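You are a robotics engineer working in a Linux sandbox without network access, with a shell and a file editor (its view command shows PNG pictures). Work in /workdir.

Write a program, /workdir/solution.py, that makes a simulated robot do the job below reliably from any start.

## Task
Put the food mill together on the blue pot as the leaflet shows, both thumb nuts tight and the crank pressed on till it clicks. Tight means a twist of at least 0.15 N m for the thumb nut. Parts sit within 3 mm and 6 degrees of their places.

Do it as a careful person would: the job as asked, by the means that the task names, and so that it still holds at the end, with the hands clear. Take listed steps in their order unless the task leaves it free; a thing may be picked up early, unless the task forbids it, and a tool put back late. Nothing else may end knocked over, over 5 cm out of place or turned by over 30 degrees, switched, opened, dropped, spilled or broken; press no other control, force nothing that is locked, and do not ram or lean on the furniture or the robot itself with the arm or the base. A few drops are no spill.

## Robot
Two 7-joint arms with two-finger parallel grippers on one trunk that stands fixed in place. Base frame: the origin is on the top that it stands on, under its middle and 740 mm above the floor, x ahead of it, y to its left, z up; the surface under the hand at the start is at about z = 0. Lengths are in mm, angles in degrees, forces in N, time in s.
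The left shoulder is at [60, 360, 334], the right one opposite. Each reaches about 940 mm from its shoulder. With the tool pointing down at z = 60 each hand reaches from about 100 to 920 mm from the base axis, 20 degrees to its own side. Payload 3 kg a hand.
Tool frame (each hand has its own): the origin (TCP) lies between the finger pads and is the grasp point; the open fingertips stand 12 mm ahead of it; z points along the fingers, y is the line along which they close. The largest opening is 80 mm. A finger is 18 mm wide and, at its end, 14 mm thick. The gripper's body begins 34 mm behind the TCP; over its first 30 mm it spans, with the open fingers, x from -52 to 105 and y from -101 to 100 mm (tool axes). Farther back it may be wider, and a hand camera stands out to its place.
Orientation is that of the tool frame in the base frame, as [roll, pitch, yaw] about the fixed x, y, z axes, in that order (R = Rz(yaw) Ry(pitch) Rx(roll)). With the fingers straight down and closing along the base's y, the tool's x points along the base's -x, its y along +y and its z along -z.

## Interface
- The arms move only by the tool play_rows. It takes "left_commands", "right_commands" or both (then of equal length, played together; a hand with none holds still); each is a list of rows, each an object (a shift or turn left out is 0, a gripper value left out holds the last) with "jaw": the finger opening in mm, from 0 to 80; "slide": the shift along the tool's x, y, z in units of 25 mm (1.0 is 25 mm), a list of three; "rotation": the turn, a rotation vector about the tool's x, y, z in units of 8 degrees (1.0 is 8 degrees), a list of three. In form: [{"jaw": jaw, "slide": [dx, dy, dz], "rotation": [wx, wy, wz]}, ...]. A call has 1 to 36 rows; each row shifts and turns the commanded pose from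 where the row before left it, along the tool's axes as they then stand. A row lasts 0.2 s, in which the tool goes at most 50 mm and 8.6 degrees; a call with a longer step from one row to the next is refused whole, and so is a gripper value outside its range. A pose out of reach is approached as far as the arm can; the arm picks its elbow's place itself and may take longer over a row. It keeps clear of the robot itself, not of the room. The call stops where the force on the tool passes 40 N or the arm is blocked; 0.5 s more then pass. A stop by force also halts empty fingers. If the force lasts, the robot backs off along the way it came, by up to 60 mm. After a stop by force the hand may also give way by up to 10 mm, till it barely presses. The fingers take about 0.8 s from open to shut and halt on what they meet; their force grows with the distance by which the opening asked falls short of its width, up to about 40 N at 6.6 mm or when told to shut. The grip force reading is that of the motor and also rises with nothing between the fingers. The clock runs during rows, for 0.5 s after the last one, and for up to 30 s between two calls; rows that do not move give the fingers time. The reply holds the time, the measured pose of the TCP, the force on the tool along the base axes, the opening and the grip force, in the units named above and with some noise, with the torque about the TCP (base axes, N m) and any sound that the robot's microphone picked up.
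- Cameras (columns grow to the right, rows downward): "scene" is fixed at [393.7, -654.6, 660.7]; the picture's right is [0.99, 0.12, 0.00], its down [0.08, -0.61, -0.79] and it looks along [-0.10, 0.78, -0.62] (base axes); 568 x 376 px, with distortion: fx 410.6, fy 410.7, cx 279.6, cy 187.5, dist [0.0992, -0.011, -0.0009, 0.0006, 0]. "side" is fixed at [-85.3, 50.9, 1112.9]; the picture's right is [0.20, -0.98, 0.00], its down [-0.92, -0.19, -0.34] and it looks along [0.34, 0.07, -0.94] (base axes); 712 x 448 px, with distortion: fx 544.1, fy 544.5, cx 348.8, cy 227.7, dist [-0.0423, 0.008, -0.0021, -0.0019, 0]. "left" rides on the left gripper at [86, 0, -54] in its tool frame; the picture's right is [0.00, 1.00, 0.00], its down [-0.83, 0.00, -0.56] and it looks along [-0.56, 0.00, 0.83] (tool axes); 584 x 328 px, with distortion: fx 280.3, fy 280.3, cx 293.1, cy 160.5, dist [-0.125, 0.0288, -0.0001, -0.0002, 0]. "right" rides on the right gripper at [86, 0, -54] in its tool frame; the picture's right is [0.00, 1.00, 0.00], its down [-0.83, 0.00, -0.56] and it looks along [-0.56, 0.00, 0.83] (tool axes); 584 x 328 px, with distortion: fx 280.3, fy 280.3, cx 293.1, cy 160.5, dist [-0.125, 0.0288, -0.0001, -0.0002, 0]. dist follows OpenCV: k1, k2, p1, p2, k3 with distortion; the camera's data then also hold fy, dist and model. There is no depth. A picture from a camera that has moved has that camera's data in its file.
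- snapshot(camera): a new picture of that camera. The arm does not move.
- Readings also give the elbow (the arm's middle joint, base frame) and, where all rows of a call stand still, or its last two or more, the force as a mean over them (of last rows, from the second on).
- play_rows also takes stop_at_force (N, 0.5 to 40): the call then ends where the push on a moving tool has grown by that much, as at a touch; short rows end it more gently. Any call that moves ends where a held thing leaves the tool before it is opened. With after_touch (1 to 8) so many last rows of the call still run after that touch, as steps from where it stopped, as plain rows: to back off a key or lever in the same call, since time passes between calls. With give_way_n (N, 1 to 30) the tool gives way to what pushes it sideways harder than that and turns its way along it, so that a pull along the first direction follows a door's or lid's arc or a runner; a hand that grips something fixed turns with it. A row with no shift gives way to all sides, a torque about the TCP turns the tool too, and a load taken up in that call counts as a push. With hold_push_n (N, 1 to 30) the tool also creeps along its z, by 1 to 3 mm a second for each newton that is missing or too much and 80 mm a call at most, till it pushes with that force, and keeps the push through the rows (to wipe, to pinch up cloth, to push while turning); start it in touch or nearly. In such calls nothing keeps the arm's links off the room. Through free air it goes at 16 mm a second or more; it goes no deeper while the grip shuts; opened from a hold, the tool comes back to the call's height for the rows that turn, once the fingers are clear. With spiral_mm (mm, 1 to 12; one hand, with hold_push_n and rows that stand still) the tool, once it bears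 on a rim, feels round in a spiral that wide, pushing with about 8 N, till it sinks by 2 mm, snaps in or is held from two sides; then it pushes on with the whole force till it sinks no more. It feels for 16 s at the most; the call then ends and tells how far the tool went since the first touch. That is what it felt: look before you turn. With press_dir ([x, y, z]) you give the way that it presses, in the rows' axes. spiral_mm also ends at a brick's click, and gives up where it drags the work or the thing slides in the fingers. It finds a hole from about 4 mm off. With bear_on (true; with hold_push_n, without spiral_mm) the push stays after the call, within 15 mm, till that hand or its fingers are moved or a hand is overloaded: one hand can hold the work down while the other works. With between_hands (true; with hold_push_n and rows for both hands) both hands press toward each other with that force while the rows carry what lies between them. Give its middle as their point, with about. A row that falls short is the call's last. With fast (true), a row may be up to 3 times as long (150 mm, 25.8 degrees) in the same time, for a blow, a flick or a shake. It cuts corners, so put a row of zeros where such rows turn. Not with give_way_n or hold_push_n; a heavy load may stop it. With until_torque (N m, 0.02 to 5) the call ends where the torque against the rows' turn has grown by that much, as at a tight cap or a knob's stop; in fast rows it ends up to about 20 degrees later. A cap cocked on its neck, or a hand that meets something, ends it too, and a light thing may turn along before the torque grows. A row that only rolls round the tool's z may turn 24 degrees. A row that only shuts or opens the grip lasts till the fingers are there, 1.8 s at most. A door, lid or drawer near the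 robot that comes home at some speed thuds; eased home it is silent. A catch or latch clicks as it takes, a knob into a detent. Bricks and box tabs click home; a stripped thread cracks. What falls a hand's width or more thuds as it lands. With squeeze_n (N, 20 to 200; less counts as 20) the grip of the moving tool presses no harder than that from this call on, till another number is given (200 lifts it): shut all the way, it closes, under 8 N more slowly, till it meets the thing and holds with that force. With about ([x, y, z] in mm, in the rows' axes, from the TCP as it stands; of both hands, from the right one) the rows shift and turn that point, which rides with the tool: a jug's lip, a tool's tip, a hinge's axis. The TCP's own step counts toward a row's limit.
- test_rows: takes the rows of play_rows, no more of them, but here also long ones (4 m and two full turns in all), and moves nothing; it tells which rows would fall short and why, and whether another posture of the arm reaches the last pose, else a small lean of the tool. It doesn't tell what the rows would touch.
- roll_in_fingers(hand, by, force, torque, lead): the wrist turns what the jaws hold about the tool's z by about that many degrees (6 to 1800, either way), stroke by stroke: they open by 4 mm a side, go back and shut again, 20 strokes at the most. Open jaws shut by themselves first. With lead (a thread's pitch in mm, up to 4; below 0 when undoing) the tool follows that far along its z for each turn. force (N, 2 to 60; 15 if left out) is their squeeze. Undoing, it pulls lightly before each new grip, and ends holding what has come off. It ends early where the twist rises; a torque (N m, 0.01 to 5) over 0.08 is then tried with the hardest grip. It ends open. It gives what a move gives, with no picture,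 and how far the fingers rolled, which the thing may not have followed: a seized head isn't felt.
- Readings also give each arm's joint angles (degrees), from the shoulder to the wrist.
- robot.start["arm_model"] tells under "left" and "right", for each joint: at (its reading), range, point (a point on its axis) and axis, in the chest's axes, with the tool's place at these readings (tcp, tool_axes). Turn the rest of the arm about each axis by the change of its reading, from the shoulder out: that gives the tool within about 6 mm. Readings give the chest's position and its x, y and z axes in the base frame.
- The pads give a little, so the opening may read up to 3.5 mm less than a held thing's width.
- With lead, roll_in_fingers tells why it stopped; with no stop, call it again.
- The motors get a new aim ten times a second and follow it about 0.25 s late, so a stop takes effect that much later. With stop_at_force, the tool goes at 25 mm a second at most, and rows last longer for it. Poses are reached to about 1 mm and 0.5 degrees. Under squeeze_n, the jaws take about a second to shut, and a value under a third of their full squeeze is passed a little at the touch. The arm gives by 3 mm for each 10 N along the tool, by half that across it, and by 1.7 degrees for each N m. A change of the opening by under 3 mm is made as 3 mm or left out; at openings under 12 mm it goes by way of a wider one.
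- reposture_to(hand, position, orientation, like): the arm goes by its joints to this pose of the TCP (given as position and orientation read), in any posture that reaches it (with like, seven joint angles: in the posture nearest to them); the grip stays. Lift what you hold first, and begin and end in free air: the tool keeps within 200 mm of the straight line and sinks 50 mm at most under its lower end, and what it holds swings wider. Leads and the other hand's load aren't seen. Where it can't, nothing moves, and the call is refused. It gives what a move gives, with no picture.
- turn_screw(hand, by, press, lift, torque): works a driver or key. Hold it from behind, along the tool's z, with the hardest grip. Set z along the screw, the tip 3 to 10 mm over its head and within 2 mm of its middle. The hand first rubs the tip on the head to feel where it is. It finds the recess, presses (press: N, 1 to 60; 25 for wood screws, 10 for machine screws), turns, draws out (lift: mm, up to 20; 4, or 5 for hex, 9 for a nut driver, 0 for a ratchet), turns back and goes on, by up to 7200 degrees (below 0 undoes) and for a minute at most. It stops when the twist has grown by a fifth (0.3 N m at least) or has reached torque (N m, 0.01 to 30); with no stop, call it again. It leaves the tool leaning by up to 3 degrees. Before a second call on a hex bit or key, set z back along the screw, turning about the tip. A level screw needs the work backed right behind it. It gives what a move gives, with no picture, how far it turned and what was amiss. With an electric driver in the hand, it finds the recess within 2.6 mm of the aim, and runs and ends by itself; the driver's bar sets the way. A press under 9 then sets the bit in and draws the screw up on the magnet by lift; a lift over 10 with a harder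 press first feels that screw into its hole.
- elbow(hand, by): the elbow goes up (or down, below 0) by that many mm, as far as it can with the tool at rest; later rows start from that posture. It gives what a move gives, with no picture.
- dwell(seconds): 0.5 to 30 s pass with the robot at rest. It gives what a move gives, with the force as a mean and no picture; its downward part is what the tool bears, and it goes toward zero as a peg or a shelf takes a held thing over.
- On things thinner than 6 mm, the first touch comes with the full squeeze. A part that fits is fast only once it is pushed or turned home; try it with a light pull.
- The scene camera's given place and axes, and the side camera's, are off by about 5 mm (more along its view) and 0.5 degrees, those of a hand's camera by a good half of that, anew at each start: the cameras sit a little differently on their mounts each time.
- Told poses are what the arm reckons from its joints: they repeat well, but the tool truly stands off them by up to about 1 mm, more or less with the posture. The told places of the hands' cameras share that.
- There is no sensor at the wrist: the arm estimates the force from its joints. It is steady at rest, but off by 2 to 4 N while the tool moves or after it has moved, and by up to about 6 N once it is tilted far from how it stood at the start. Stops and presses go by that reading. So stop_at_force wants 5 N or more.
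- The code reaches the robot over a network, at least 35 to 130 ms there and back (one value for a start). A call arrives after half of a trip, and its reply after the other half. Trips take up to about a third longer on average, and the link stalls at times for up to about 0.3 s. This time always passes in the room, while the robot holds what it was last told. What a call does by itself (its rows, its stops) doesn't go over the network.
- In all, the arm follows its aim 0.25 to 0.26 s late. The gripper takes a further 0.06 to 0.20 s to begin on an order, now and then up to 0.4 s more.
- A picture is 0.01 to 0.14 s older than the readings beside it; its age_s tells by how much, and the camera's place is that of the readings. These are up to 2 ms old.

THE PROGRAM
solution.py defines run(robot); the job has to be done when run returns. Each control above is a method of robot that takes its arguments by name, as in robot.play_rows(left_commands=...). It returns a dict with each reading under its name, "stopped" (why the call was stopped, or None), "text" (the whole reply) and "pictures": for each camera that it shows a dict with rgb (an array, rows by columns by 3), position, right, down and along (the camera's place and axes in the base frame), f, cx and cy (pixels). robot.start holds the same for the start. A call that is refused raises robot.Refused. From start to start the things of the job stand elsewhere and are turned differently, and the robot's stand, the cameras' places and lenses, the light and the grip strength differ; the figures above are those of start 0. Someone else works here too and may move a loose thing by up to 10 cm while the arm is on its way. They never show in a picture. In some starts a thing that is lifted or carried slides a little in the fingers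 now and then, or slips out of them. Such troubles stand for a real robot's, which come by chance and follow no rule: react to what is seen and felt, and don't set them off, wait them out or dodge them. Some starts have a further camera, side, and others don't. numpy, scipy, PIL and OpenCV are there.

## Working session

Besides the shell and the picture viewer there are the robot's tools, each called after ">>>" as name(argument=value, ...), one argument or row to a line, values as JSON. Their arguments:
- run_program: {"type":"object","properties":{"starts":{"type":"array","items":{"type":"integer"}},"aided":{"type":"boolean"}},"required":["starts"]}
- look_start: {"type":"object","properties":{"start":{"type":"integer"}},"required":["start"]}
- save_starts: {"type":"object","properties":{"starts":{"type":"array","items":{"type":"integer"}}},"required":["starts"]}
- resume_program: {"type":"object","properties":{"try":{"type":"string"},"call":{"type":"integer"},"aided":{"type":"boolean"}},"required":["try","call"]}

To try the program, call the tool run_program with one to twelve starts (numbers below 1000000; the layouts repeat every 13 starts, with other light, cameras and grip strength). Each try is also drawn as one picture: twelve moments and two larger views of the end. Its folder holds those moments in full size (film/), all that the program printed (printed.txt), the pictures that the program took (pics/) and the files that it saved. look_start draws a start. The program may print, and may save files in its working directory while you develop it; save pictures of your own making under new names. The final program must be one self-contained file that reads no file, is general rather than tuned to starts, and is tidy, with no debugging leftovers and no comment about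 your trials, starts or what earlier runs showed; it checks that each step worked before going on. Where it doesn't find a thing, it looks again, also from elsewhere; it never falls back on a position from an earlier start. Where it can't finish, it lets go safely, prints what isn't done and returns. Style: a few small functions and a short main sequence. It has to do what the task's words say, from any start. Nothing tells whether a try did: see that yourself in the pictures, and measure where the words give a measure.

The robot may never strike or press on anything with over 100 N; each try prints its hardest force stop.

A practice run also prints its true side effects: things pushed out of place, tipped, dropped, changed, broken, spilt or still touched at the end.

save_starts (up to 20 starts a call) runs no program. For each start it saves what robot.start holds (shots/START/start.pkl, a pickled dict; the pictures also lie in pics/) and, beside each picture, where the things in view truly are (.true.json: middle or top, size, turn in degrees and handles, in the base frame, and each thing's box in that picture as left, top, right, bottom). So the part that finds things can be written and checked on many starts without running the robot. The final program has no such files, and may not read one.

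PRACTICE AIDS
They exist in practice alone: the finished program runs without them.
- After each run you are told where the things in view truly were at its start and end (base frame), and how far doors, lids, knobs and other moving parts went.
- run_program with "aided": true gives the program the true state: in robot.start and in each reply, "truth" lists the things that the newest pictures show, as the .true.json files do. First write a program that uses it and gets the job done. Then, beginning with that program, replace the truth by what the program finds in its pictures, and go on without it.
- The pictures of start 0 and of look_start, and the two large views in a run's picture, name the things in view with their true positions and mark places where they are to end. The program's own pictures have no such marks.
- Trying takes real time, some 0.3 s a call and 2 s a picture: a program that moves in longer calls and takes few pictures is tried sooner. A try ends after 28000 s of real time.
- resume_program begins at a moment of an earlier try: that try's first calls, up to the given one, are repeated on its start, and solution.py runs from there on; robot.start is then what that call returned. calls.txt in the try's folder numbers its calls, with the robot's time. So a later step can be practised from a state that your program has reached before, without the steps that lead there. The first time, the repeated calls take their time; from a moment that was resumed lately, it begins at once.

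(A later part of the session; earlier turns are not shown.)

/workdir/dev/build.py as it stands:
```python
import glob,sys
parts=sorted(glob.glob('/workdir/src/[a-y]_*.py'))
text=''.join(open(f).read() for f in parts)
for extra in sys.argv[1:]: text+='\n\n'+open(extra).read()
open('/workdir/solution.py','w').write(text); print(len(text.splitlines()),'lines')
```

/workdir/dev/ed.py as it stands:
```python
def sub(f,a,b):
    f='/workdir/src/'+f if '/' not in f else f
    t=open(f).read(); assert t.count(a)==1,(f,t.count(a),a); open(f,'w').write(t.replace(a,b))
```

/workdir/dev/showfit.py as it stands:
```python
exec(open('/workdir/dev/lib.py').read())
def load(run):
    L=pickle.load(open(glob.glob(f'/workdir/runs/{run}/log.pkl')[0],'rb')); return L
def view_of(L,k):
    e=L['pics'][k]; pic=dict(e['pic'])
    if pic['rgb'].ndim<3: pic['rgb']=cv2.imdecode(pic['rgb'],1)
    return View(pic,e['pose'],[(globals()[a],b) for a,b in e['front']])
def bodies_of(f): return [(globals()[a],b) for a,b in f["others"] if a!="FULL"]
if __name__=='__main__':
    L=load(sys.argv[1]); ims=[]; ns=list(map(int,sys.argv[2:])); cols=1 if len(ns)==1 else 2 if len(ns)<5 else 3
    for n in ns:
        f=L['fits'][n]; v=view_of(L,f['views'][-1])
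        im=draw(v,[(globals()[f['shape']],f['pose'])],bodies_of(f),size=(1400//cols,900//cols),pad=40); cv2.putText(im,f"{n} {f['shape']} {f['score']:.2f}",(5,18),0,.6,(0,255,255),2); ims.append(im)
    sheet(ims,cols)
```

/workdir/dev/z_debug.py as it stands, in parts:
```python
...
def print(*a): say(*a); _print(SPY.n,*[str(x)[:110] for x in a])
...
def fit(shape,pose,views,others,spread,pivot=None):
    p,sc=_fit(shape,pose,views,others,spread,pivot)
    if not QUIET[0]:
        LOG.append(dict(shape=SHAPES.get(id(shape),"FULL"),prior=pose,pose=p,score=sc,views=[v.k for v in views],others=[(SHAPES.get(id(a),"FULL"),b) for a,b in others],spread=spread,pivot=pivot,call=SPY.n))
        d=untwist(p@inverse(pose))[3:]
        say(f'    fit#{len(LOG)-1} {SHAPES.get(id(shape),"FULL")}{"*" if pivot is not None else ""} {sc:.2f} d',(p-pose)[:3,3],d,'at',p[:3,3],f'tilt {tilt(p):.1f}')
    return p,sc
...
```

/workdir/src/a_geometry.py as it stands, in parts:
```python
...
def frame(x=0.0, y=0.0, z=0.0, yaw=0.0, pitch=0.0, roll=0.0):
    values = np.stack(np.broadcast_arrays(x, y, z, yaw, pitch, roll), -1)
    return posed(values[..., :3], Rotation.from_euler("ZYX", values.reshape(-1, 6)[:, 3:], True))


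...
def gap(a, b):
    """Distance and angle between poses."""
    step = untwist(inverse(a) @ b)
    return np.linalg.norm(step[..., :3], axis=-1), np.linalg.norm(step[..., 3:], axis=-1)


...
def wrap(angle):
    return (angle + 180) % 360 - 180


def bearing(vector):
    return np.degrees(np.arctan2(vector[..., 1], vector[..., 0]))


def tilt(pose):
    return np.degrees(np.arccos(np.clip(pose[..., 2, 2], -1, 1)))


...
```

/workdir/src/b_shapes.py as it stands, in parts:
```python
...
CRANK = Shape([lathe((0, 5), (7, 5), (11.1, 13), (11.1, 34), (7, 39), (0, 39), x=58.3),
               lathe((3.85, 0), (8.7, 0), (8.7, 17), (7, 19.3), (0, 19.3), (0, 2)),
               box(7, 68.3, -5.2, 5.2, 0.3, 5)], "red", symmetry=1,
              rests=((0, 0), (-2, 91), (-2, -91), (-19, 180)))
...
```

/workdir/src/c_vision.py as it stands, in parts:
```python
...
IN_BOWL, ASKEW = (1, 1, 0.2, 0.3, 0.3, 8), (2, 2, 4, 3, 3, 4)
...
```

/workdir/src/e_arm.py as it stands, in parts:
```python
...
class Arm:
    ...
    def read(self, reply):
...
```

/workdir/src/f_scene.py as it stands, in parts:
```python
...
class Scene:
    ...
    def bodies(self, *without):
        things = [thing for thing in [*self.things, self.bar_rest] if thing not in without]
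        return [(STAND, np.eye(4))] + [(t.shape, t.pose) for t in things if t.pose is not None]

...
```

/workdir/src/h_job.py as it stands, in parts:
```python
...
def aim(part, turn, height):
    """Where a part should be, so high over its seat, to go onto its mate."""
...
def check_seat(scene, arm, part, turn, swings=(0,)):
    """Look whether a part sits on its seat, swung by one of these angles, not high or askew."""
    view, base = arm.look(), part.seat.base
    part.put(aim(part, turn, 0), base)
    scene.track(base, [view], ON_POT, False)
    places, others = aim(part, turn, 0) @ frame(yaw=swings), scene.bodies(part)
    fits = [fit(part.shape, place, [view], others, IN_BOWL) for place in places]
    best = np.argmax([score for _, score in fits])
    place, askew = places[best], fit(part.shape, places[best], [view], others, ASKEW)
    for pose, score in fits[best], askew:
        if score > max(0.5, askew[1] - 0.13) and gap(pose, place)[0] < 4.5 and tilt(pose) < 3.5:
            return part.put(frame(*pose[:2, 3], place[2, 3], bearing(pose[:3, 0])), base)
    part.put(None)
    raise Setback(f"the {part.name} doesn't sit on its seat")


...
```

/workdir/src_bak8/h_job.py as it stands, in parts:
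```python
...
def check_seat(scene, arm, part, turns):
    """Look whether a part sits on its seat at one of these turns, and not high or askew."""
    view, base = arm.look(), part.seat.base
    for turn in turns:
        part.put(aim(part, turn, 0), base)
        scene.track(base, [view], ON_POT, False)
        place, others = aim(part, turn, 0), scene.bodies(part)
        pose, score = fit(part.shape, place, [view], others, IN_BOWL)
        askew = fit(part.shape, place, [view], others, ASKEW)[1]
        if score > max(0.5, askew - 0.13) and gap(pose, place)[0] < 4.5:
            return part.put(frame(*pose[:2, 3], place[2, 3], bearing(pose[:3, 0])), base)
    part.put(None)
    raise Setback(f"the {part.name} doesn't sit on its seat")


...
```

```bash
cd /workdir && export OMP_NUM_THREADS=1 OPENBLAS_NUM_THREADS=1; python dev/build.py dev/z_debug.py; cat > dev/t63.py <<'E'
import sys; sys.argv=sys.argv[:1]+['x']; __name__='x'
exec(open('/workdir/dev/showfit.py').read())
import time
for run,ns in (('050_start91',[188,193,201,209,217,225,233]),('050_start90',[184,189]),('048_start78',[237]),('042_start39',[485])):
    L=load(run)
    for n in ns:
        f=L['fits'][n]; v=view_of(L,f['views'][-1]); t=time.time()
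        places=f['prior']@frame(yaw=np.arange(0,360,20)); oth=bodies_of(f)
        fits=[fit(CRANK,p,[v],oth,IN_BOWL) for p in places]
        sc=np.array([s for _,s in fits]); b=sc.argmax()
        ask=fit(CRANK,places[b],[v],oth,ASKEW)
        print(run,n,b,sc[b].round(2),'2nd',np.sort(sc)[-4:-1].round(2),'yaw',round(wrap(bearing(fits[b][0][:3,0])-bearing(f['prior'][:3,0])),1),'askew',round(ask[1],2),round(gap(ask[0],places[b])[0],1),round(tilt(ask[0]),1),round(time.time()-t,1),'s')
E
python dev/t63.py
```

```text
1646 lines
050_start91 188 17 0.67 2nd [0.39 0.43 0.66] yaw -27.4 askew 0.67 1.8 0.7 1.5 s
050_start91 193 17 0.64 2nd [0.32 0.61 0.64] yaw -28.0 askew 0.67 1.4 2.3 1.6 s
050_start91 201 17 0.66 2nd [0.34 0.35 0.66] yaw -28.2 askew 0.65 1.5 1.8 1.6 s
050_start91 209 17 0.66 2nd [0.33 0.34 0.66] yaw -27.5 askew 0.68 2.4 0.5 1.6 s
050_start91 217 17 0.67 2nd [0.36 0.38 0.67] yaw -27.8 askew 0.69 2.6 0.3 1.6 s
050_start91 225 17 0.69 2nd [0.3  0.35 0.69] yaw -28.1 askew 0.71 1.8 0.8 1.6 s
050_start91 233 17 0.65 2nd [0.35 0.59 0.64] yaw -27.5 askew 0.66 1.6 1.3 1.6 s
050_start90 184 17 0.62 2nd [0.34 0.54 0.55] yaw 0.3 askew 0.38 9.0 4.7 1.6 s
050_start90 189 0 0.67 2nd [0.38 0.66 0.66] yaw -0.7 askew 0.7 2.8 2.3 1.6 s
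048_start78 237 17 0.63 2nd [0.42 0.61 0.62] yaw -16.3 askew 0.66 2.5 1.9 1.5 s
042_start39 485 7 0.32 2nd [0.27 0.27 0.31] yaw 142.3 askew 0.37 5.2 1.7 1.6 s
```

```bash
cd /workdir && cat > /tmp/e.py <<'E'
exec(open('dev/ed.py').read())
f='src/h_job.py'
sub(f,'''    places, others = aim(part, turn, 0) @ frame(yaw=swings), scene.bodies(part)
    fits = [fit(part.shape, place, [view], others, IN_BOWL) for place in places]
    best = np.argmax([score for _, score in fits])
    place, askew = places[best], fit(part.shape, places[best], [view], others, ASKEW)
    for pose, score in fits[best], askew:
''','''    place, others = aim(part, turn, 0), scene.bodies(part)
    fits = [fit(part.shape, start, [view], others, IN_BOWL) for start in place @ frame(yaw=swings)]
    level = max(fits, key=lambda found: found[1])
    askew = fit(part.shape, frame(*place[:3, 3], bearing(level[0][:3, 0])), [view], others, ASKEW)
    for pose, score in level, askew:
''')
E
python /tmp/e.py; cat runs/0{40,42,44,46,48,50}_*/log.txt | grep -o "heard.*" | sort | uniq -c | sort -rn; cat runs/0{40,42,44,46,48,50}_*/log.txt | grep -o "Setback.*" | cut -c1-90 | sort | uniq -c | sort -rn
```

```text
     65 heard snap
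     16 heard thud
     25 Setback: the crank slipped out of the fingers
     14 Setback: the thumb nut isn't where it was
     11 Setback: the crank doesn't sit on its seat
      9 Setback: the thumb nut lies another way
      8 Setback: the thumb nut doesn't sit on its seat
      8 Setback: the spacer doesn't sit on its seat
      6 Setback: the sieve disc isn't where it was
      6 Setback: no arm can move the crank
      5 Setback: the paddle slipped out of the fingers
      4 Setback: the cross bar slipped out of the fingers
      3 Setback: the thumb nut slipped out of the fingers
      3 Setback: the sieve disc slipped out of the fingers
      3 Setback: the paddle isn't where it was
      3 Setback: the crank isn't where it was
      3 Setback: the bowl slipped out of the fingers
      2 Setback: the thumb nut won't go onto its seat
      2 Setback: the spacer isn't where it was
      2 Setback: the right arm fell short
      1 Setback: there is no free way for the left hand
      1 Setback: the thumb nut has shifted in the fingers
      1 Setback: the spacer slipped out of the fingers
      1 Setback: the spacer lies another way
      1 Setback: the left arm fell short
      1 Setback: the fingers met something beside the sieve disc
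      1 Setback: the fingers met something beside the bowl
      1 Setback: no arm can move the cross bar
```

```bash
cd /workdir && export OMP_NUM_THREADS=1 OPENBLAS_NUM_THREADS=1; python dev/build.py; python -m pyflakes solution.py 2>&1 | head; awk 'length>100' solution.py | wc -l; cat dev/fake.py | head -60
```

```text
1531 lines
python3.13: No module named pyflakes
0
exec(open('/workdir/dev/bundle.py').read())
import json
NAMES={'leaflet':'leaflet','pot':'enamel pot','bowl':'mill bowl','sieve disc':'sieve disc','paddle':'mill paddle','spacer':'spacer sleeve','cross bar':'cross bar','thumb nut':'thumb nut','crank':'mill crank'}
class Fake:
    Refused=KeyError
    def __init__(s,start): s.start=start
def fake_scene(n):
    """kinematic stand-in with perfect sight"""
    d=survey_data(100+(n-9)%13) if (n-9)%13<12 else None
    if d is None:
        st=pickle.load(open(f'shots/{n}/start.pkl','rb')); th={}
        for f in glob.glob(f'/workdir/shots/{n}/pics/*.true.json'):
            for t in json.load(open(f))['things']: th[(t['name'],tuple(t['centre']))]=t
        truth=list(th.values())
    else: st,truth=d['start'],d['truth']
    sc=Scene(Fake(st)); left=list(truth)
    for t in sc.things:
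        k=next(x for x in left if x['name']==NAMES[t.name]); left.remove(k); t.put(truth_pose(k))
    sc.bar_rest.put(raised(sc.bar.pose,-14)); sc.surveys=1
    L=sc.leaflet.pose
    try: sc.table=pickle.load(open('v/tables.pkl','rb'))[n]
    except Exception: sc.table=np.zeros(CELLS,bool); sc.table[55:260,90:410]=True
    return sc
def _follow(self,poses,*a,**k):
    for p in poses:
        for q in line(self.pose,p,40,9):
            self.joints=self.solve(self.solve(self.joints[None],q[None]),q[None])[0]
        self.pose=p
    if not np.isfinite(self.posture(self.joints[None],self.pose[None])[0][0]): print('    !! short',self.name,self.pose[:3,3],self.joints)
Arm.follow=_follow
def _reposture(s,T,j):
    if s.load and VERB: print('    (overhead carry)',s.load.name)
    j=np.array(j,float)[None]
    for i in range(3): j=s.solve(j,T[None])
    s.joints=j[0]; s.pose=T
Arm.reposture=_reposture
def why(arm,starts,joints,stages,opening,obs):
    for tools in arm.sweep(starts,stages[0],8): joints=arm.solve(joints,tools)
    out=[[] for _ in joints]
    for tools in stages:
        joints=arm.solve(arm.solve(joints,tools),tools); c,links=arm.posture(joints,tools); B=arm.hand_balls(opening)
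        rl=(obs.query(links)[0]-56).min(1); C=apply(tools,B[:,:3]); rh=obs.query(C)[0]-B[:,3]; rt=(C[...,2]-B[:,3]).min(1)
        for k in range(len(joints)): out[k].append((c[k],rl[k],rh[k].min(),rt[k],rh[k].argmin()))
    return [f'{desc(arm,stages[-1][k])} strain {max(x[0] for x in o):.1f} links {min(x[1] for x in o):.0f} hand {min(x[2] for x in o):.0f} at {B[min(o,key=lambda x:x[2])[4]].round()} table {min(x[3] for x in o):.0f} j {joints[k].round()}' for k,o in enumerate(out)],np.array([min(min(x[1],x[2],x[3]) for x in o) for o in out])
Arm.feel=lambda s,g,step=2,force=6:(s.follow([g]),False)[1]
def _jaws(s,o):
    if o>0: s.load=None
    s.opening=min(o,80) if o>0 else getattr(s,'expect',0)
Arm.jaws=_jaws; Arm.look=lambda s:None
Scene.check_rest=Scene.track=lambda *a,**k:None; Scene.track_load=lambda *a:True
_grasp=grasp
def grasp(arm,part,grip): arm.expect=part.width; _grasp(arm,part,grip)
def check_seat(scene,arm,part,turn): part.put(aim(part,turn[0],0),part.seat.base)
def desc(arm,T): p=arm.polar(T); return f'(r{p[1]:.0f} z{p[2]:.0f} s{p[3]:.0f} l{p[4]:.0f})'
_plan=plan
def plan(scene,part,goals,*a):
    t=time.time(); p=_plan(scene,part,goals,*a)
    if VERB and (p.cost>6 or len(goals)>20): print('   ',part.name,'seat' if len(goals)<20 else 'shift',f'{time.time()-t:.1f}s',None if p.arm is None else f'{p.cost:.1f} {p.arm.name} {desc(p.arm,part.pose@p.grip)} -> {desc(p.arm,goals[p.goal]@p.grip)} +{p.lift:.1f}')
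    return p
VERB=True
```

>>> run_program(
  starts=[200,201,202,203,204,205,206,207,208,209,210,211],
)

```text
start 200: the program ran to its end; ended at 1879 s after 973 calls; force stops 0; side effects: none; picture: runs/051_start200/film.png
truly, at the start (base frame, mm): enamel pot middle [473.0, -48.0, 45.0], turned -92.0 degrees; mill bowl middle [470.0, -321.0, 48.0], turned -107.0 degrees; sieve disc middle [654.0, 218.0, 10.0], turned 18.0 degrees; mill paddle middle [342.0, 388.0, 52.0], turned 149.0 degrees; spacer sleeve middle [444.0, 208.0, 8.0], turned -23.0 degrees; cross bar middle [350.0, 200.0, 18.0], turned 88.0 degrees; thumb nut middle [544.0, 224.0, 8.0], turned 57.0 degrees; thumb nut middle [610.0, 115.0, 8.0], turned 164.0 degrees; mill crank middle [601.0, 348.0, 10.0], turned -30.0 degrees; leaflet middle [181.0, -75.0, 133.0], turned 90.0 degrees; bar rest middle [350.0, 200.0, 7.0], turned 88.0 degrees
truly, at the end (base frame, mm): enamel pot middle [473.0, -47.0, 45.0], turned -92.0 degrees; mill bowl middle [473.0, -46.0, 108.0], turned -91.0 degrees; sieve disc middle [474.0, -47.0, 73.0], turned -11.0 degrees; mill paddle middle [476.0, -45.0, 120.0], turned 89.0 degrees; spacer sleeve middle [474.0, -46.0, 126.0], turned -56.0 degrees; cross bar middle [474.0, -47.0, 139.0], turned 89.0 degrees; thumb nut middle [472.0, -144.0, 151.0], turned 6.0 degrees; thumb nut middle [475.0, 52.0, 151.0], turned 139.0 degrees; mill crank middle [475.0, -16.0, 179.0], turned 88.0 degrees
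Setback: the thumb nut isn't where it was
The mill is together.

start 201: the program ran to its end; ended at 1714 s after 838 calls; force stops 0; side effects: none; picture: runs/051_start201/film.png
truly, at the start (base frame, mm): enamel pot middle [524.0, 20.0, 45.0], turned 20.0 degrees; mill bowl middle [572.0, -281.0, 48.0], turned -7.0 degrees; sieve disc middle [512.0, 228.0, 10.0], turned 85.0 degrees; mill paddle middle [356.0, 488.0, 52.0], turned -155.0 degrees; spacer sleeve middle [634.0, 248.0, 8.0], turned -121.0 degrees; cross bar middle [311.0, 284.0, 18.0], turned 80.0 degrees; thumb nut middle [348.0, 112.0, 8.0], turned 37.0 degrees; thumb nut middle [707.0, 308.0, 8.0], turned -177.0 degrees; mill crank middle [543.0, 414.0, 10.0], turned 90.0 degrees; bar rest middle [311.0, 284.0, 7.0], turned 80.0 degrees
truly, at the end (base frame, mm): enamel pot middle [524.0, 20.0, 45.0], turned 20.0 degrees; mill bowl middle [526.0, 20.0, 108.0], turned 19.0 degrees; sieve disc middle [526.0, 20.0, 73.0], turned 74.0 degrees; mill paddle middle [526.0, 22.0, 120.0], turned 141.0 degrees; spacer sleeve middle [525.0, 19.0, 126.0], turned -125.0 degrees; cross bar middle [525.0, 20.0, 139.0], turned 19.0 degrees; thumb nut middle [433.0, -13.0, 151.0], turned -2.0 degrees; thumb nut middle [618.0, 52.0, 151.0], turned 151.0 degrees; mill crank middle [555.0, 29.0, 179.0], turned 19.0 degrees
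The mill is together.

start 202: the program ran to its end; ended at 2002 s after 1014 calls; force stops 0; side effects: none; picture: runs/051_start202/film.png
truly, at the start (base frame, mm): enamel pot middle [204.0, 196.0, 45.0], turned -83.0 degrees; mill bowl middle [290.0, 510.0, 48.0], turned -109.0 degrees; sieve disc middle [419.0, 220.0, 10.0], turned -162.0 degrees; mill paddle middle [293.0, -153.0, 52.0], turned -22.0 degrees; spacer sleeve middle [309.0, -312.0, 8.0], turned 102.0 degrees; cross bar middle [483.0, -76.0, 18.0], turned -89.0 degrees; thumb nut middle [396.0, -186.0, 8.0], turned 154.0 degrees; thumb nut middle [154.0, -173.0, 8.0], turned 94.0 degrees; mill crank middle [122.0, -19.0, 10.0], turned 135.0 degrees; leaflet middle [681.0, 139.0, 133.0], turned -100.0 degrees; bar rest middle [483.0, -76.0, 7.0], turned -89.0 degrees
truly, at the end (base frame, mm): enamel pot middle [204.0, 197.0, 45.0], turned -83.0 degrees; mill bowl middle [203.0, 198.0, 108.0], turned -83.0 degrees; sieve disc middle [204.0, 197.0, 73.0], turned -153.0 degrees; mill paddle middle [202.0, 194.0, 120.0], turned -82.0 degrees; spacer sleeve middle [204.0, 196.0, 126.0], turned 138.0 degrees; cross bar middle [203.0, 197.0, 139.0], turned -83.0 degrees; thumb nut middle [215.0, 100.0, 151.0], turned -168.0 degrees; thumb nut middle [192.0, 295.0, 151.0], turned 15.0 degrees; mill crank middle [208.0, 166.0, 179.0], turned -82.0 degrees
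Setback: the paddle slipped out of the fingers
Setback: the paddle slipped out of the fingers
The mill is together.

start 203: the program ran to its end; ended at 1857 s after 936 calls; force stops 0; side effects: none; picture: runs/051_start203/film.png
truly, at the start (base frame, mm): enamel pot middle [357.0, -197.0, 45.0], turned -1.0 degrees; mill bowl middle [360.0, 116.0, 48.0], turned -8.0 degrees; sieve disc middle [195.0, -295.0, 10.0], turned -97.0 degrees; mill paddle middle [156.0, -654.0, 52.0], turned -57.0 degrees; spacer sleeve middle [242.0, -417.0, 8.0], turned -50.0 degrees; cross bar middle [409.0, -466.0, 18.0], turned -107.0 degrees; thumb nut middle [471.0, -191.0, 8.0], turned 91.0 degrees; thumb nut middle [526.0, -533.0, 8.0], turned 15.0 degrees; mill crank middle [307.0, -611.0, 10.0], turned 164.0 degrees; leaflet middle [671.0, -208.0, 133.0], turned -103.0 degrees; bar rest middle [409.0, -466.0, 7.0], turned -107.0 degrees
truly, at the end (base frame, mm): enamel pot middle [357.0, -197.0, 45.0], turned -1.0 degrees; mill bowl middle [357.0, -198.0, 108.0], turned -1.0 degrees; sieve disc middle [358.0, -199.0, 73.0], turned -131.0 degrees; mill paddle middle [360.0, -198.0, 120.0], turned 60.0 degrees; spacer sleeve middle [357.0, -198.0, 126.0], turned 8.0 degrees; cross bar middle [358.0, -198.0, 139.0], turned -1.0 degrees; thumb nut middle [259.0, -196.0, 151.0], turned 52.0 degrees; thumb nut middle [455.0, -200.0, 151.0], turned 22.0 degrees; mill crank middle [326.0, -198.0, 179.0], turned 179.0 degrees
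Setback: the spacer isn't where it was
The mill is together.

start 204: the program ran to its end; ended at 2216 s after 1101 calls; force stops 0; side effects: none; picture: runs/051_start204/film.png
truly, at the start (base frame, mm): enamel pot middle [505.0, -18.0, 45.0], turned 3.0 degrees; mill bowl middle [441.0, -409.0, 48.0], turned -144.0 degrees; sieve disc middle [717.0, 91.0, 10.0], turned -154.0 degrees; mill paddle middle [504.0, 375.0, 52.0], turned -88.0 degrees; spacer sleeve middle [391.0, 147.0, 8.0], turned 61.0 degrees; cross bar middle [321.0, 171.0, 18.0], turned 90.0 degrees; thumb nut middle [386.0, 26.0, 8.0], turned -9.0 degrees; thumb nut middle [646.0, 197.0, 8.0], turned 25.0 degrees; mill crank middle [394.0, 389.0, 10.0], turned -138.0 degrees; bar rest middle [321.0, 171.0, 7.0], turned 90.0 degrees
truly, at the end (base frame, mm): enamel pot middle [505.0, -18.0, 45.0], turned 3.0 degrees; mill bowl middle [505.0, -17.0, 108.0], turned -178.0 degrees; sieve disc middle [506.0, -18.0, 73.0], turned 178.0 degrees; mill paddle middle [502.0, -19.0, 120.0], turned -117.0 degrees; spacer sleeve middle [504.0, -18.0, 126.0], turned 29.0 degrees; cross bar middle [505.0, -18.0, 139.0], turned 2.0 degrees; thumb nut middle [603.0, -14.0, 151.0], turned -55.0 degrees; thumb nut middle [407.0, -20.0, 151.0], turned -20.0 degrees; mill crank middle [474.0, -19.0, 179.0], turned -179.0 degrees
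Setback: the bowl slipped out of the fingers
Setback: the bowl slipped out of the fingers
Setback: the thumb nut isn't where it was
Setback: the crank slipped out of the fingers
The mill is together.

start 205: the program ran to its end; ended at 1782 s after 925 calls; force stops 0; side effects: none; picture: runs/051_start205/film.png
truly, at the start (base frame, mm): enamel pot middle [318.0, -279.0, 45.0], turned 2.0 degrees; mill bowl middle [390.0, 38.0, 48.0], turned -167.0 degrees; sieve disc middle [200.0, -615.0, 10.0], turned 151.0 degrees; mill paddle middle [391.0, -683.0, 52.0], turned 165.0 degrees; spacer sleeve middle [521.0, -163.0, 8.0], turned -48.0 degrees; cross bar middle [472.0, -461.0, 18.0], turned -92.0 degrees; thumb nut middle [438.0, -213.0, 8.0], turned -123.0 degrees; thumb nut middle [551.0, -552.0, 8.0], turned 123.0 degrees; mill crank middle [290.0, -487.0, 10.0], turned 174.0 degrees; leaflet middle [686.0, -140.0, 133.0], turned -82.0 degrees
truly, at the end (base frame, mm): enamel pot middle [318.0, -279.0, 45.0], turned 2.0 degrees; mill bowl middle [319.0, -280.0, 108.0], turned -178.0 degrees; sieve disc middle [319.0, -280.0, 73.0], turned -144.0 degrees; mill paddle middle [316.0, -281.0, 120.0], turned -117.0 degrees; spacer sleeve middle [319.0, -280.0, 126.0], turned -75.0 degrees; cross bar middle [318.0, -280.0, 139.0], turned 2.0 degrees; thumb nut middle [221.0, -284.0, 151.0], turned -164.0 degrees; thumb nut middle [417.0, -276.0, 151.0], turned 142.0 degrees; mill crank middle [349.0, -279.0, 179.0], turned 2.0 degrees; scrap tray middle [375.0, 930.0, 13.0], turned -90.0 degrees
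The mill is together.

start 206: the program ran to its end; ended at 1671 s after 779 calls; force stops 0; side effects: none; picture: runs/051_start206/film.png
truly, at the start (base frame, mm): enamel pot middle [281.0, 173.0, 45.0], turned -76.0 degrees; mill bowl middle [378.0, 428.0, 48.0], turned -88.0 degrees; sieve disc middle [209.0, -50.0, 10.0], turned -118.0 degrees; mill paddle middle [422.0, -262.0, 52.0], turned 38.0 degrees; spacer sleeve middle [474.0, 132.0, 8.0], turned 167.0 degrees; cross bar middle [425.0, -65.0, 18.0], turned -114.0 degrees; thumb nut middle [520.0, 270.0, 8.0], turned 142.0 degrees; thumb nut middle [117.0, -212.0, 8.0], turned 2.0 degrees; mill crank middle [253.0, -252.0, 10.0], turned 175.0 degrees; bar rest middle [425.0, -65.0, 7.0], turned -114.0 degrees; leaflet middle [692.0, 180.0, 133.0], turned -81.0 degrees
truly, at the end (base frame, mm): enamel pot middle [281.0, 173.0, 45.0], turned -76.0 degrees; mill bowl middle [280.0, 173.0, 108.0], turned -76.0 degrees; sieve disc middle [281.0, 173.0, 73.0], turned -99.0 degrees; mill paddle middle [282.0, 175.0, 120.0], turned 105.0 degrees; spacer sleeve middle [281.0, 173.0, 126.0], turned -177.0 degrees; cross bar middle [280.0, 173.0, 139.0], turned -76.0 degrees; thumb nut middle [257.0, 268.0, 151.0], turned 138.0 degrees; thumb nut middle [304.0, 78.0, 151.0], turned -28.0 degrees; mill crank middle [288.0, 143.0, 179.0], turned -77.0 degrees
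The mill is together.

start 207: the program ran to its end; ended at 1734 s after 846 calls; force stops 0; side effects: none; picture: runs/051_start207/film.png
truly, at the start (base frame, mm): enamel pot middle [266.0, 187.0, 45.0], turned -90.0 degrees; mill bowl middle [299.0, 504.0, 48.0], turned -123.0 degrees; sieve disc middle [280.0, -52.0, 10.0], turned -122.0 degrees; mill paddle middle [417.0, -273.0, 52.0], turned -128.0 degrees; spacer sleeve middle [338.0, 302.0, 8.0], turned 9.0 degrees; cross bar middle [532.0, -84.0, 18.0], turned -86.0 degrees; thumb nut middle [475.0, 186.0, 8.0], turned -137.0 degrees; thumb nut middle [353.0, 58.0, 8.0], turned 176.0 degrees; mill crank middle [131.0, -91.0, 10.0], turned -82.0 degrees; bar rest middle [532.0, -84.0, 7.0], turned -86.0 degrees; leaflet middle [636.0, 275.0, 133.0], turned -93.0 degrees
truly, at the end (base frame, mm): enamel pot middle [266.0, 187.0, 45.0], turned -90.0 degrees; mill bowl middle [266.0, 187.0, 108.0], turned 90.0 degrees; sieve disc middle [266.0, 187.0, 73.0], turned -122.0 degrees; mill paddle middle [264.0, 185.0, 120.0], turned -91.0 degrees; spacer sleeve middle [266.0, 187.0, 126.0], turned 1.0 degrees; cross bar middle [265.0, 187.0, 139.0], turned -91.0 degrees; thumb nut middle [266.0, 285.0, 151.0], turned -131.0 degrees; thumb nut middle [265.0, 89.0, 151.0], turned 154.0 degrees; mill crank middle [265.0, 156.0, 179.0], turned -91.0 degrees
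The mill is together.

start 208: the program ran to its end; ended at 2272 s after 1063 calls; force stops 0; side effects: none; picture: runs/051_start208/film.png
truly, at the start (base frame, mm): enamel pot middle [183.0, 148.0, 45.0], turned -98.0 degrees; mill bowl middle [364.0, 452.0, 48.0], turned 78.0 degrees; sieve disc middle [72.0, -135.0, 10.0], turned 88.0 degrees; mill paddle middle [326.0, -172.0, 52.0], turned -10.0 degrees; spacer sleeve middle [350.0, 93.0, 8.0], turned -25.0 degrees; cross bar middle [507.0, 53.0, 18.0], turned -80.0 degrees; thumb nut middle [356.0, 22.0, 8.0], turned 136.0 degrees; thumb nut middle [432.0, -220.0, 8.0], turned -8.0 degrees; mill crank middle [165.0, -17.0, 10.0], turned 36.0 degrees; leaflet middle [671.0, 127.0, 133.0], turned -89.0 degrees; bar rest middle [507.0, 53.0, 7.0], turned -80.0 degrees
truly, at the end (base frame, mm): enamel pot middle [183.0, 148.0, 45.0], turned -98.0 degrees; mill bowl middle [184.0, 147.0, 108.0], turned 83.0 degrees; sieve disc middle [184.0, 148.0, 73.0], turned 54.0 degrees; mill paddle middle [185.0, 145.0, 120.0], turned -29.0 degrees; spacer sleeve middle [184.0, 148.0, 126.0], turned 9.0 degrees; cross bar middle [183.0, 147.0, 139.0], turned -97.0 degrees; thumb nut middle [196.0, 245.0, 151.0], turned 128.0 degrees; thumb nut middle [171.0, 50.0, 151.0], turned 32.0 degrees; mill crank middle [188.0, 178.0, 179.0], turned 82.0 degrees
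Setback: the sieve disc slipped out of the fingers
Setback: the sieve disc slipped out of the fingers
The mill is together.

start 209: the program ran to its end; ended at 1900 s after 950 calls; force stops 0; side effects: none; picture: runs/051_start209/film.png
truly, at the start (base frame, mm): enamel pot middle [405.0, 168.0, 45.0], turned -77.0 degrees; mill bowl middle [305.0, 513.0, 48.0], turned 21.0 degrees; sieve disc middle [158.0, -7.0, 10.0], turned -74.0 degrees; mill paddle middle [244.0, -284.0, 52.0], turned 62.0 degrees; spacer sleeve middle [299.0, -46.0, 8.0], turned -23.0 degrees; cross bar middle [416.0, -89.0, 18.0], turned -79.0 degrees; thumb nut middle [202.0, 157.0, 8.0], turned -1.0 degrees; thumb nut middle [494.0, -4.0, 8.0], turned 20.0 degrees; mill crank middle [304.0, -183.0, 10.0], turned 0.0 degrees; leaflet middle [689.0, 239.0, 133.0], turned -83.0 degrees; bar rest middle [416.0, -89.0, 7.0], turned -79.0 degrees
truly, at the end (base frame, mm): enamel pot middle [405.0, 168.0, 45.0], turned -77.0 degrees; mill bowl middle [405.0, 168.0, 108.0], turned -78.0 degrees; sieve disc middle [405.0, 167.0, 73.0], turned -96.0 degrees; mill paddle middle [407.0, 170.0, 120.0], turned 103.0 degrees; spacer sleeve middle [405.0, 167.0, 126.0], turned -42.0 degrees; cross bar middle [405.0, 168.0, 139.0], turned -78.0 degrees; thumb nut middle [426.0, 73.0, 151.0], turned -45.0 degrees; thumb nut middle [384.0, 264.0, 151.0], turned 19.0 degrees; mill crank middle [412.0, 138.0, 179.0], turned -78.0 degrees
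Setback: the spacer isn't where it was
Setback: the crank slipped out of the fingers
The mill is together.

start 210: the program ran to its end; ended at 1793 s after 921 calls; force stops 0; side effects: none; picture: runs/051_start210/film.png
truly, at the start (base frame, mm): enamel pot middle [468.0, 1.0, 45.0], turned 175.0 degrees; mill bowl middle [576.0, -336.0, 48.0], turned -65.0 degrees; sieve disc middle [625.0, 223.0, 10.0], turned -5.0 degrees; mill paddle middle [398.0, 463.0, 52.0], turned -5.0 degrees; spacer sleeve middle [691.0, 326.0, 8.0], turned -99.0 degrees; cross bar middle [340.0, 283.0, 18.0], turned 97.0 degrees; thumb nut middle [337.0, 48.0, 8.0], turned 116.0 degrees; thumb nut middle [518.0, 210.0, 8.0], turned -62.0 degrees; mill crank middle [609.0, 41.0, 10.0], turned -101.0 degrees; bar rest middle [340.0, 283.0, 7.0], turned 97.0 degrees
truly, at the end (base frame, mm): enamel pot middle [468.0, 1.0, 45.0], turned 175.0 degrees; mill bowl middle [468.0, 1.0, 108.0], turned -6.0 degrees; sieve disc middle [468.0, 1.0, 73.0], turned -40.0 degrees; mill paddle middle [467.0, -2.0, 120.0], turned -65.0 degrees; spacer sleeve middle [469.0, 1.0, 126.0], turned -131.0 degrees; cross bar middle [467.0, 0.0, 139.0], turned -6.0 degrees; thumb nut middle [566.0, -9.0, 151.0], turned 33.0 degrees; thumb nut middle [371.0, 11.0, 151.0], turned -117.0 degrees; mill crank middle [498.0, -2.0, 179.0], turned -6.0 degrees
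The mill is together.

start 211: the program ran to its end; ended at 1815 s after 886 calls; force stops 0; side effects: none; picture: runs/051_start211/film.png
truly, at the start (base frame, mm): enamel pot middle [622.0, 82.0, 45.0], turned 172.0 degrees; mill bowl middle [925.0, 89.0, 48.0], turned -67.0 degrees; sieve disc middle [433.0, 236.0, 10.0], turned -97.0 degrees; mill paddle middle [84.0, 168.0, 52.0], turned -9.0 degrees; spacer sleeve middle [357.0, -109.0, 8.0], turned 20.0 degrees; cross bar middle [328.0, 29.0, 18.0], turned 179.0 degrees; thumb nut middle [224.0, 243.0, 8.0], turned 128.0 degrees; thumb nut middle [348.0, 124.0, 8.0], turned -102.0 degrees; mill crank middle [325.0, 349.0, 10.0], turned -72.0 degrees; leaflet middle [674.0, -263.0, 133.0], turned 176.0 degrees
truly, at the end (base frame, mm): enamel pot middle [621.0, 83.0, 45.0], turned 173.0 degrees; mill bowl middle [620.0, 83.0, 108.0], turned -8.0 degrees; sieve disc middle [619.0, 83.0, 73.0], turned -104.0 degrees; mill paddle middle [620.0, 81.0, 120.0], turned -6.0 degrees; spacer sleeve middle [618.0, 83.0, 126.0], turned 45.0 degrees; cross bar middle [619.0, 84.0, 139.0], turned 172.0 degrees; thumb nut middle [523.0, 98.0, 151.0], turned 66.0 degrees; thumb nut middle [717.0, 69.0, 151.0], turned -123.0 degrees; mill crank middle [588.0, 88.0, 179.0], turned 172.0 degrees
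Setback: the spacer isn't where it was
The mill is together.
```

View /workdir/runs/051_start211/film.png

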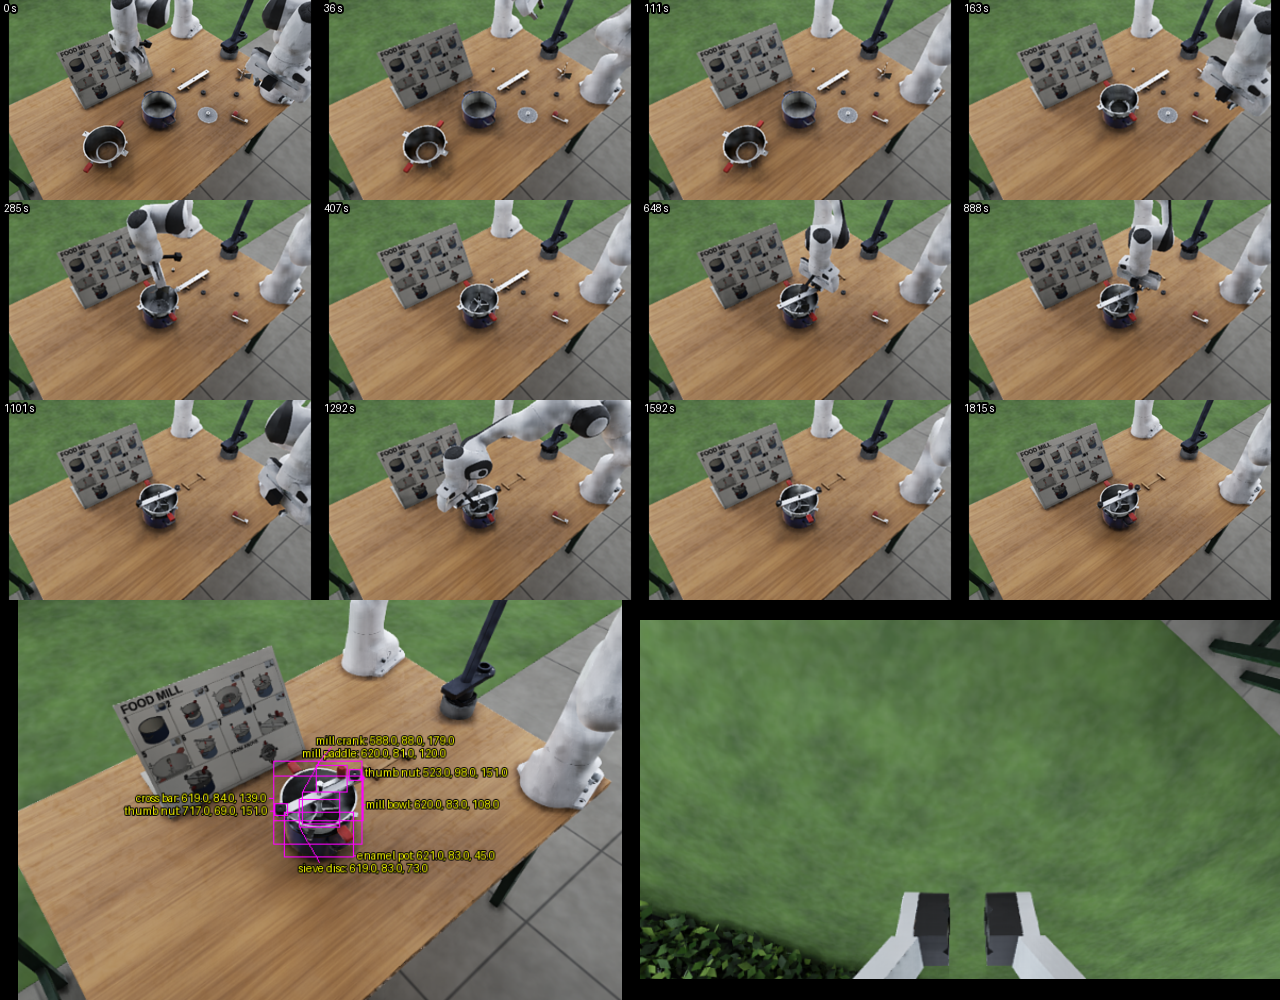

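```bash
cd /workdir; cp -r src src_bak9; cp solution.py solution_051.py; ls runs/051_start211 runs/051_start211/film; tail -5 runs/051_start211/calls.txt; cat runs/051_start211/printed.txt
```

```text
runs/051_start211:
calls.txt
film
film.png
pics
printed.txt
solution.py

runs/051_start211/film:
00_0s.png
01_36s.png
02_111s.png
03_163s.png
04_285s.png
05_407s.png
06_648s.png
07_888s.png
08_1101s.png
09_1292s.png
10_1592s.png
11_1815s.png
882 1804.5 s play_rows
883 1807.3 s play_rows
884 1809.5 s reposture_to
885 1812.4 s reposture_to
886 1815.1 s reposture_to
Setback: the spacer isn't where it was
The mill is together.
```

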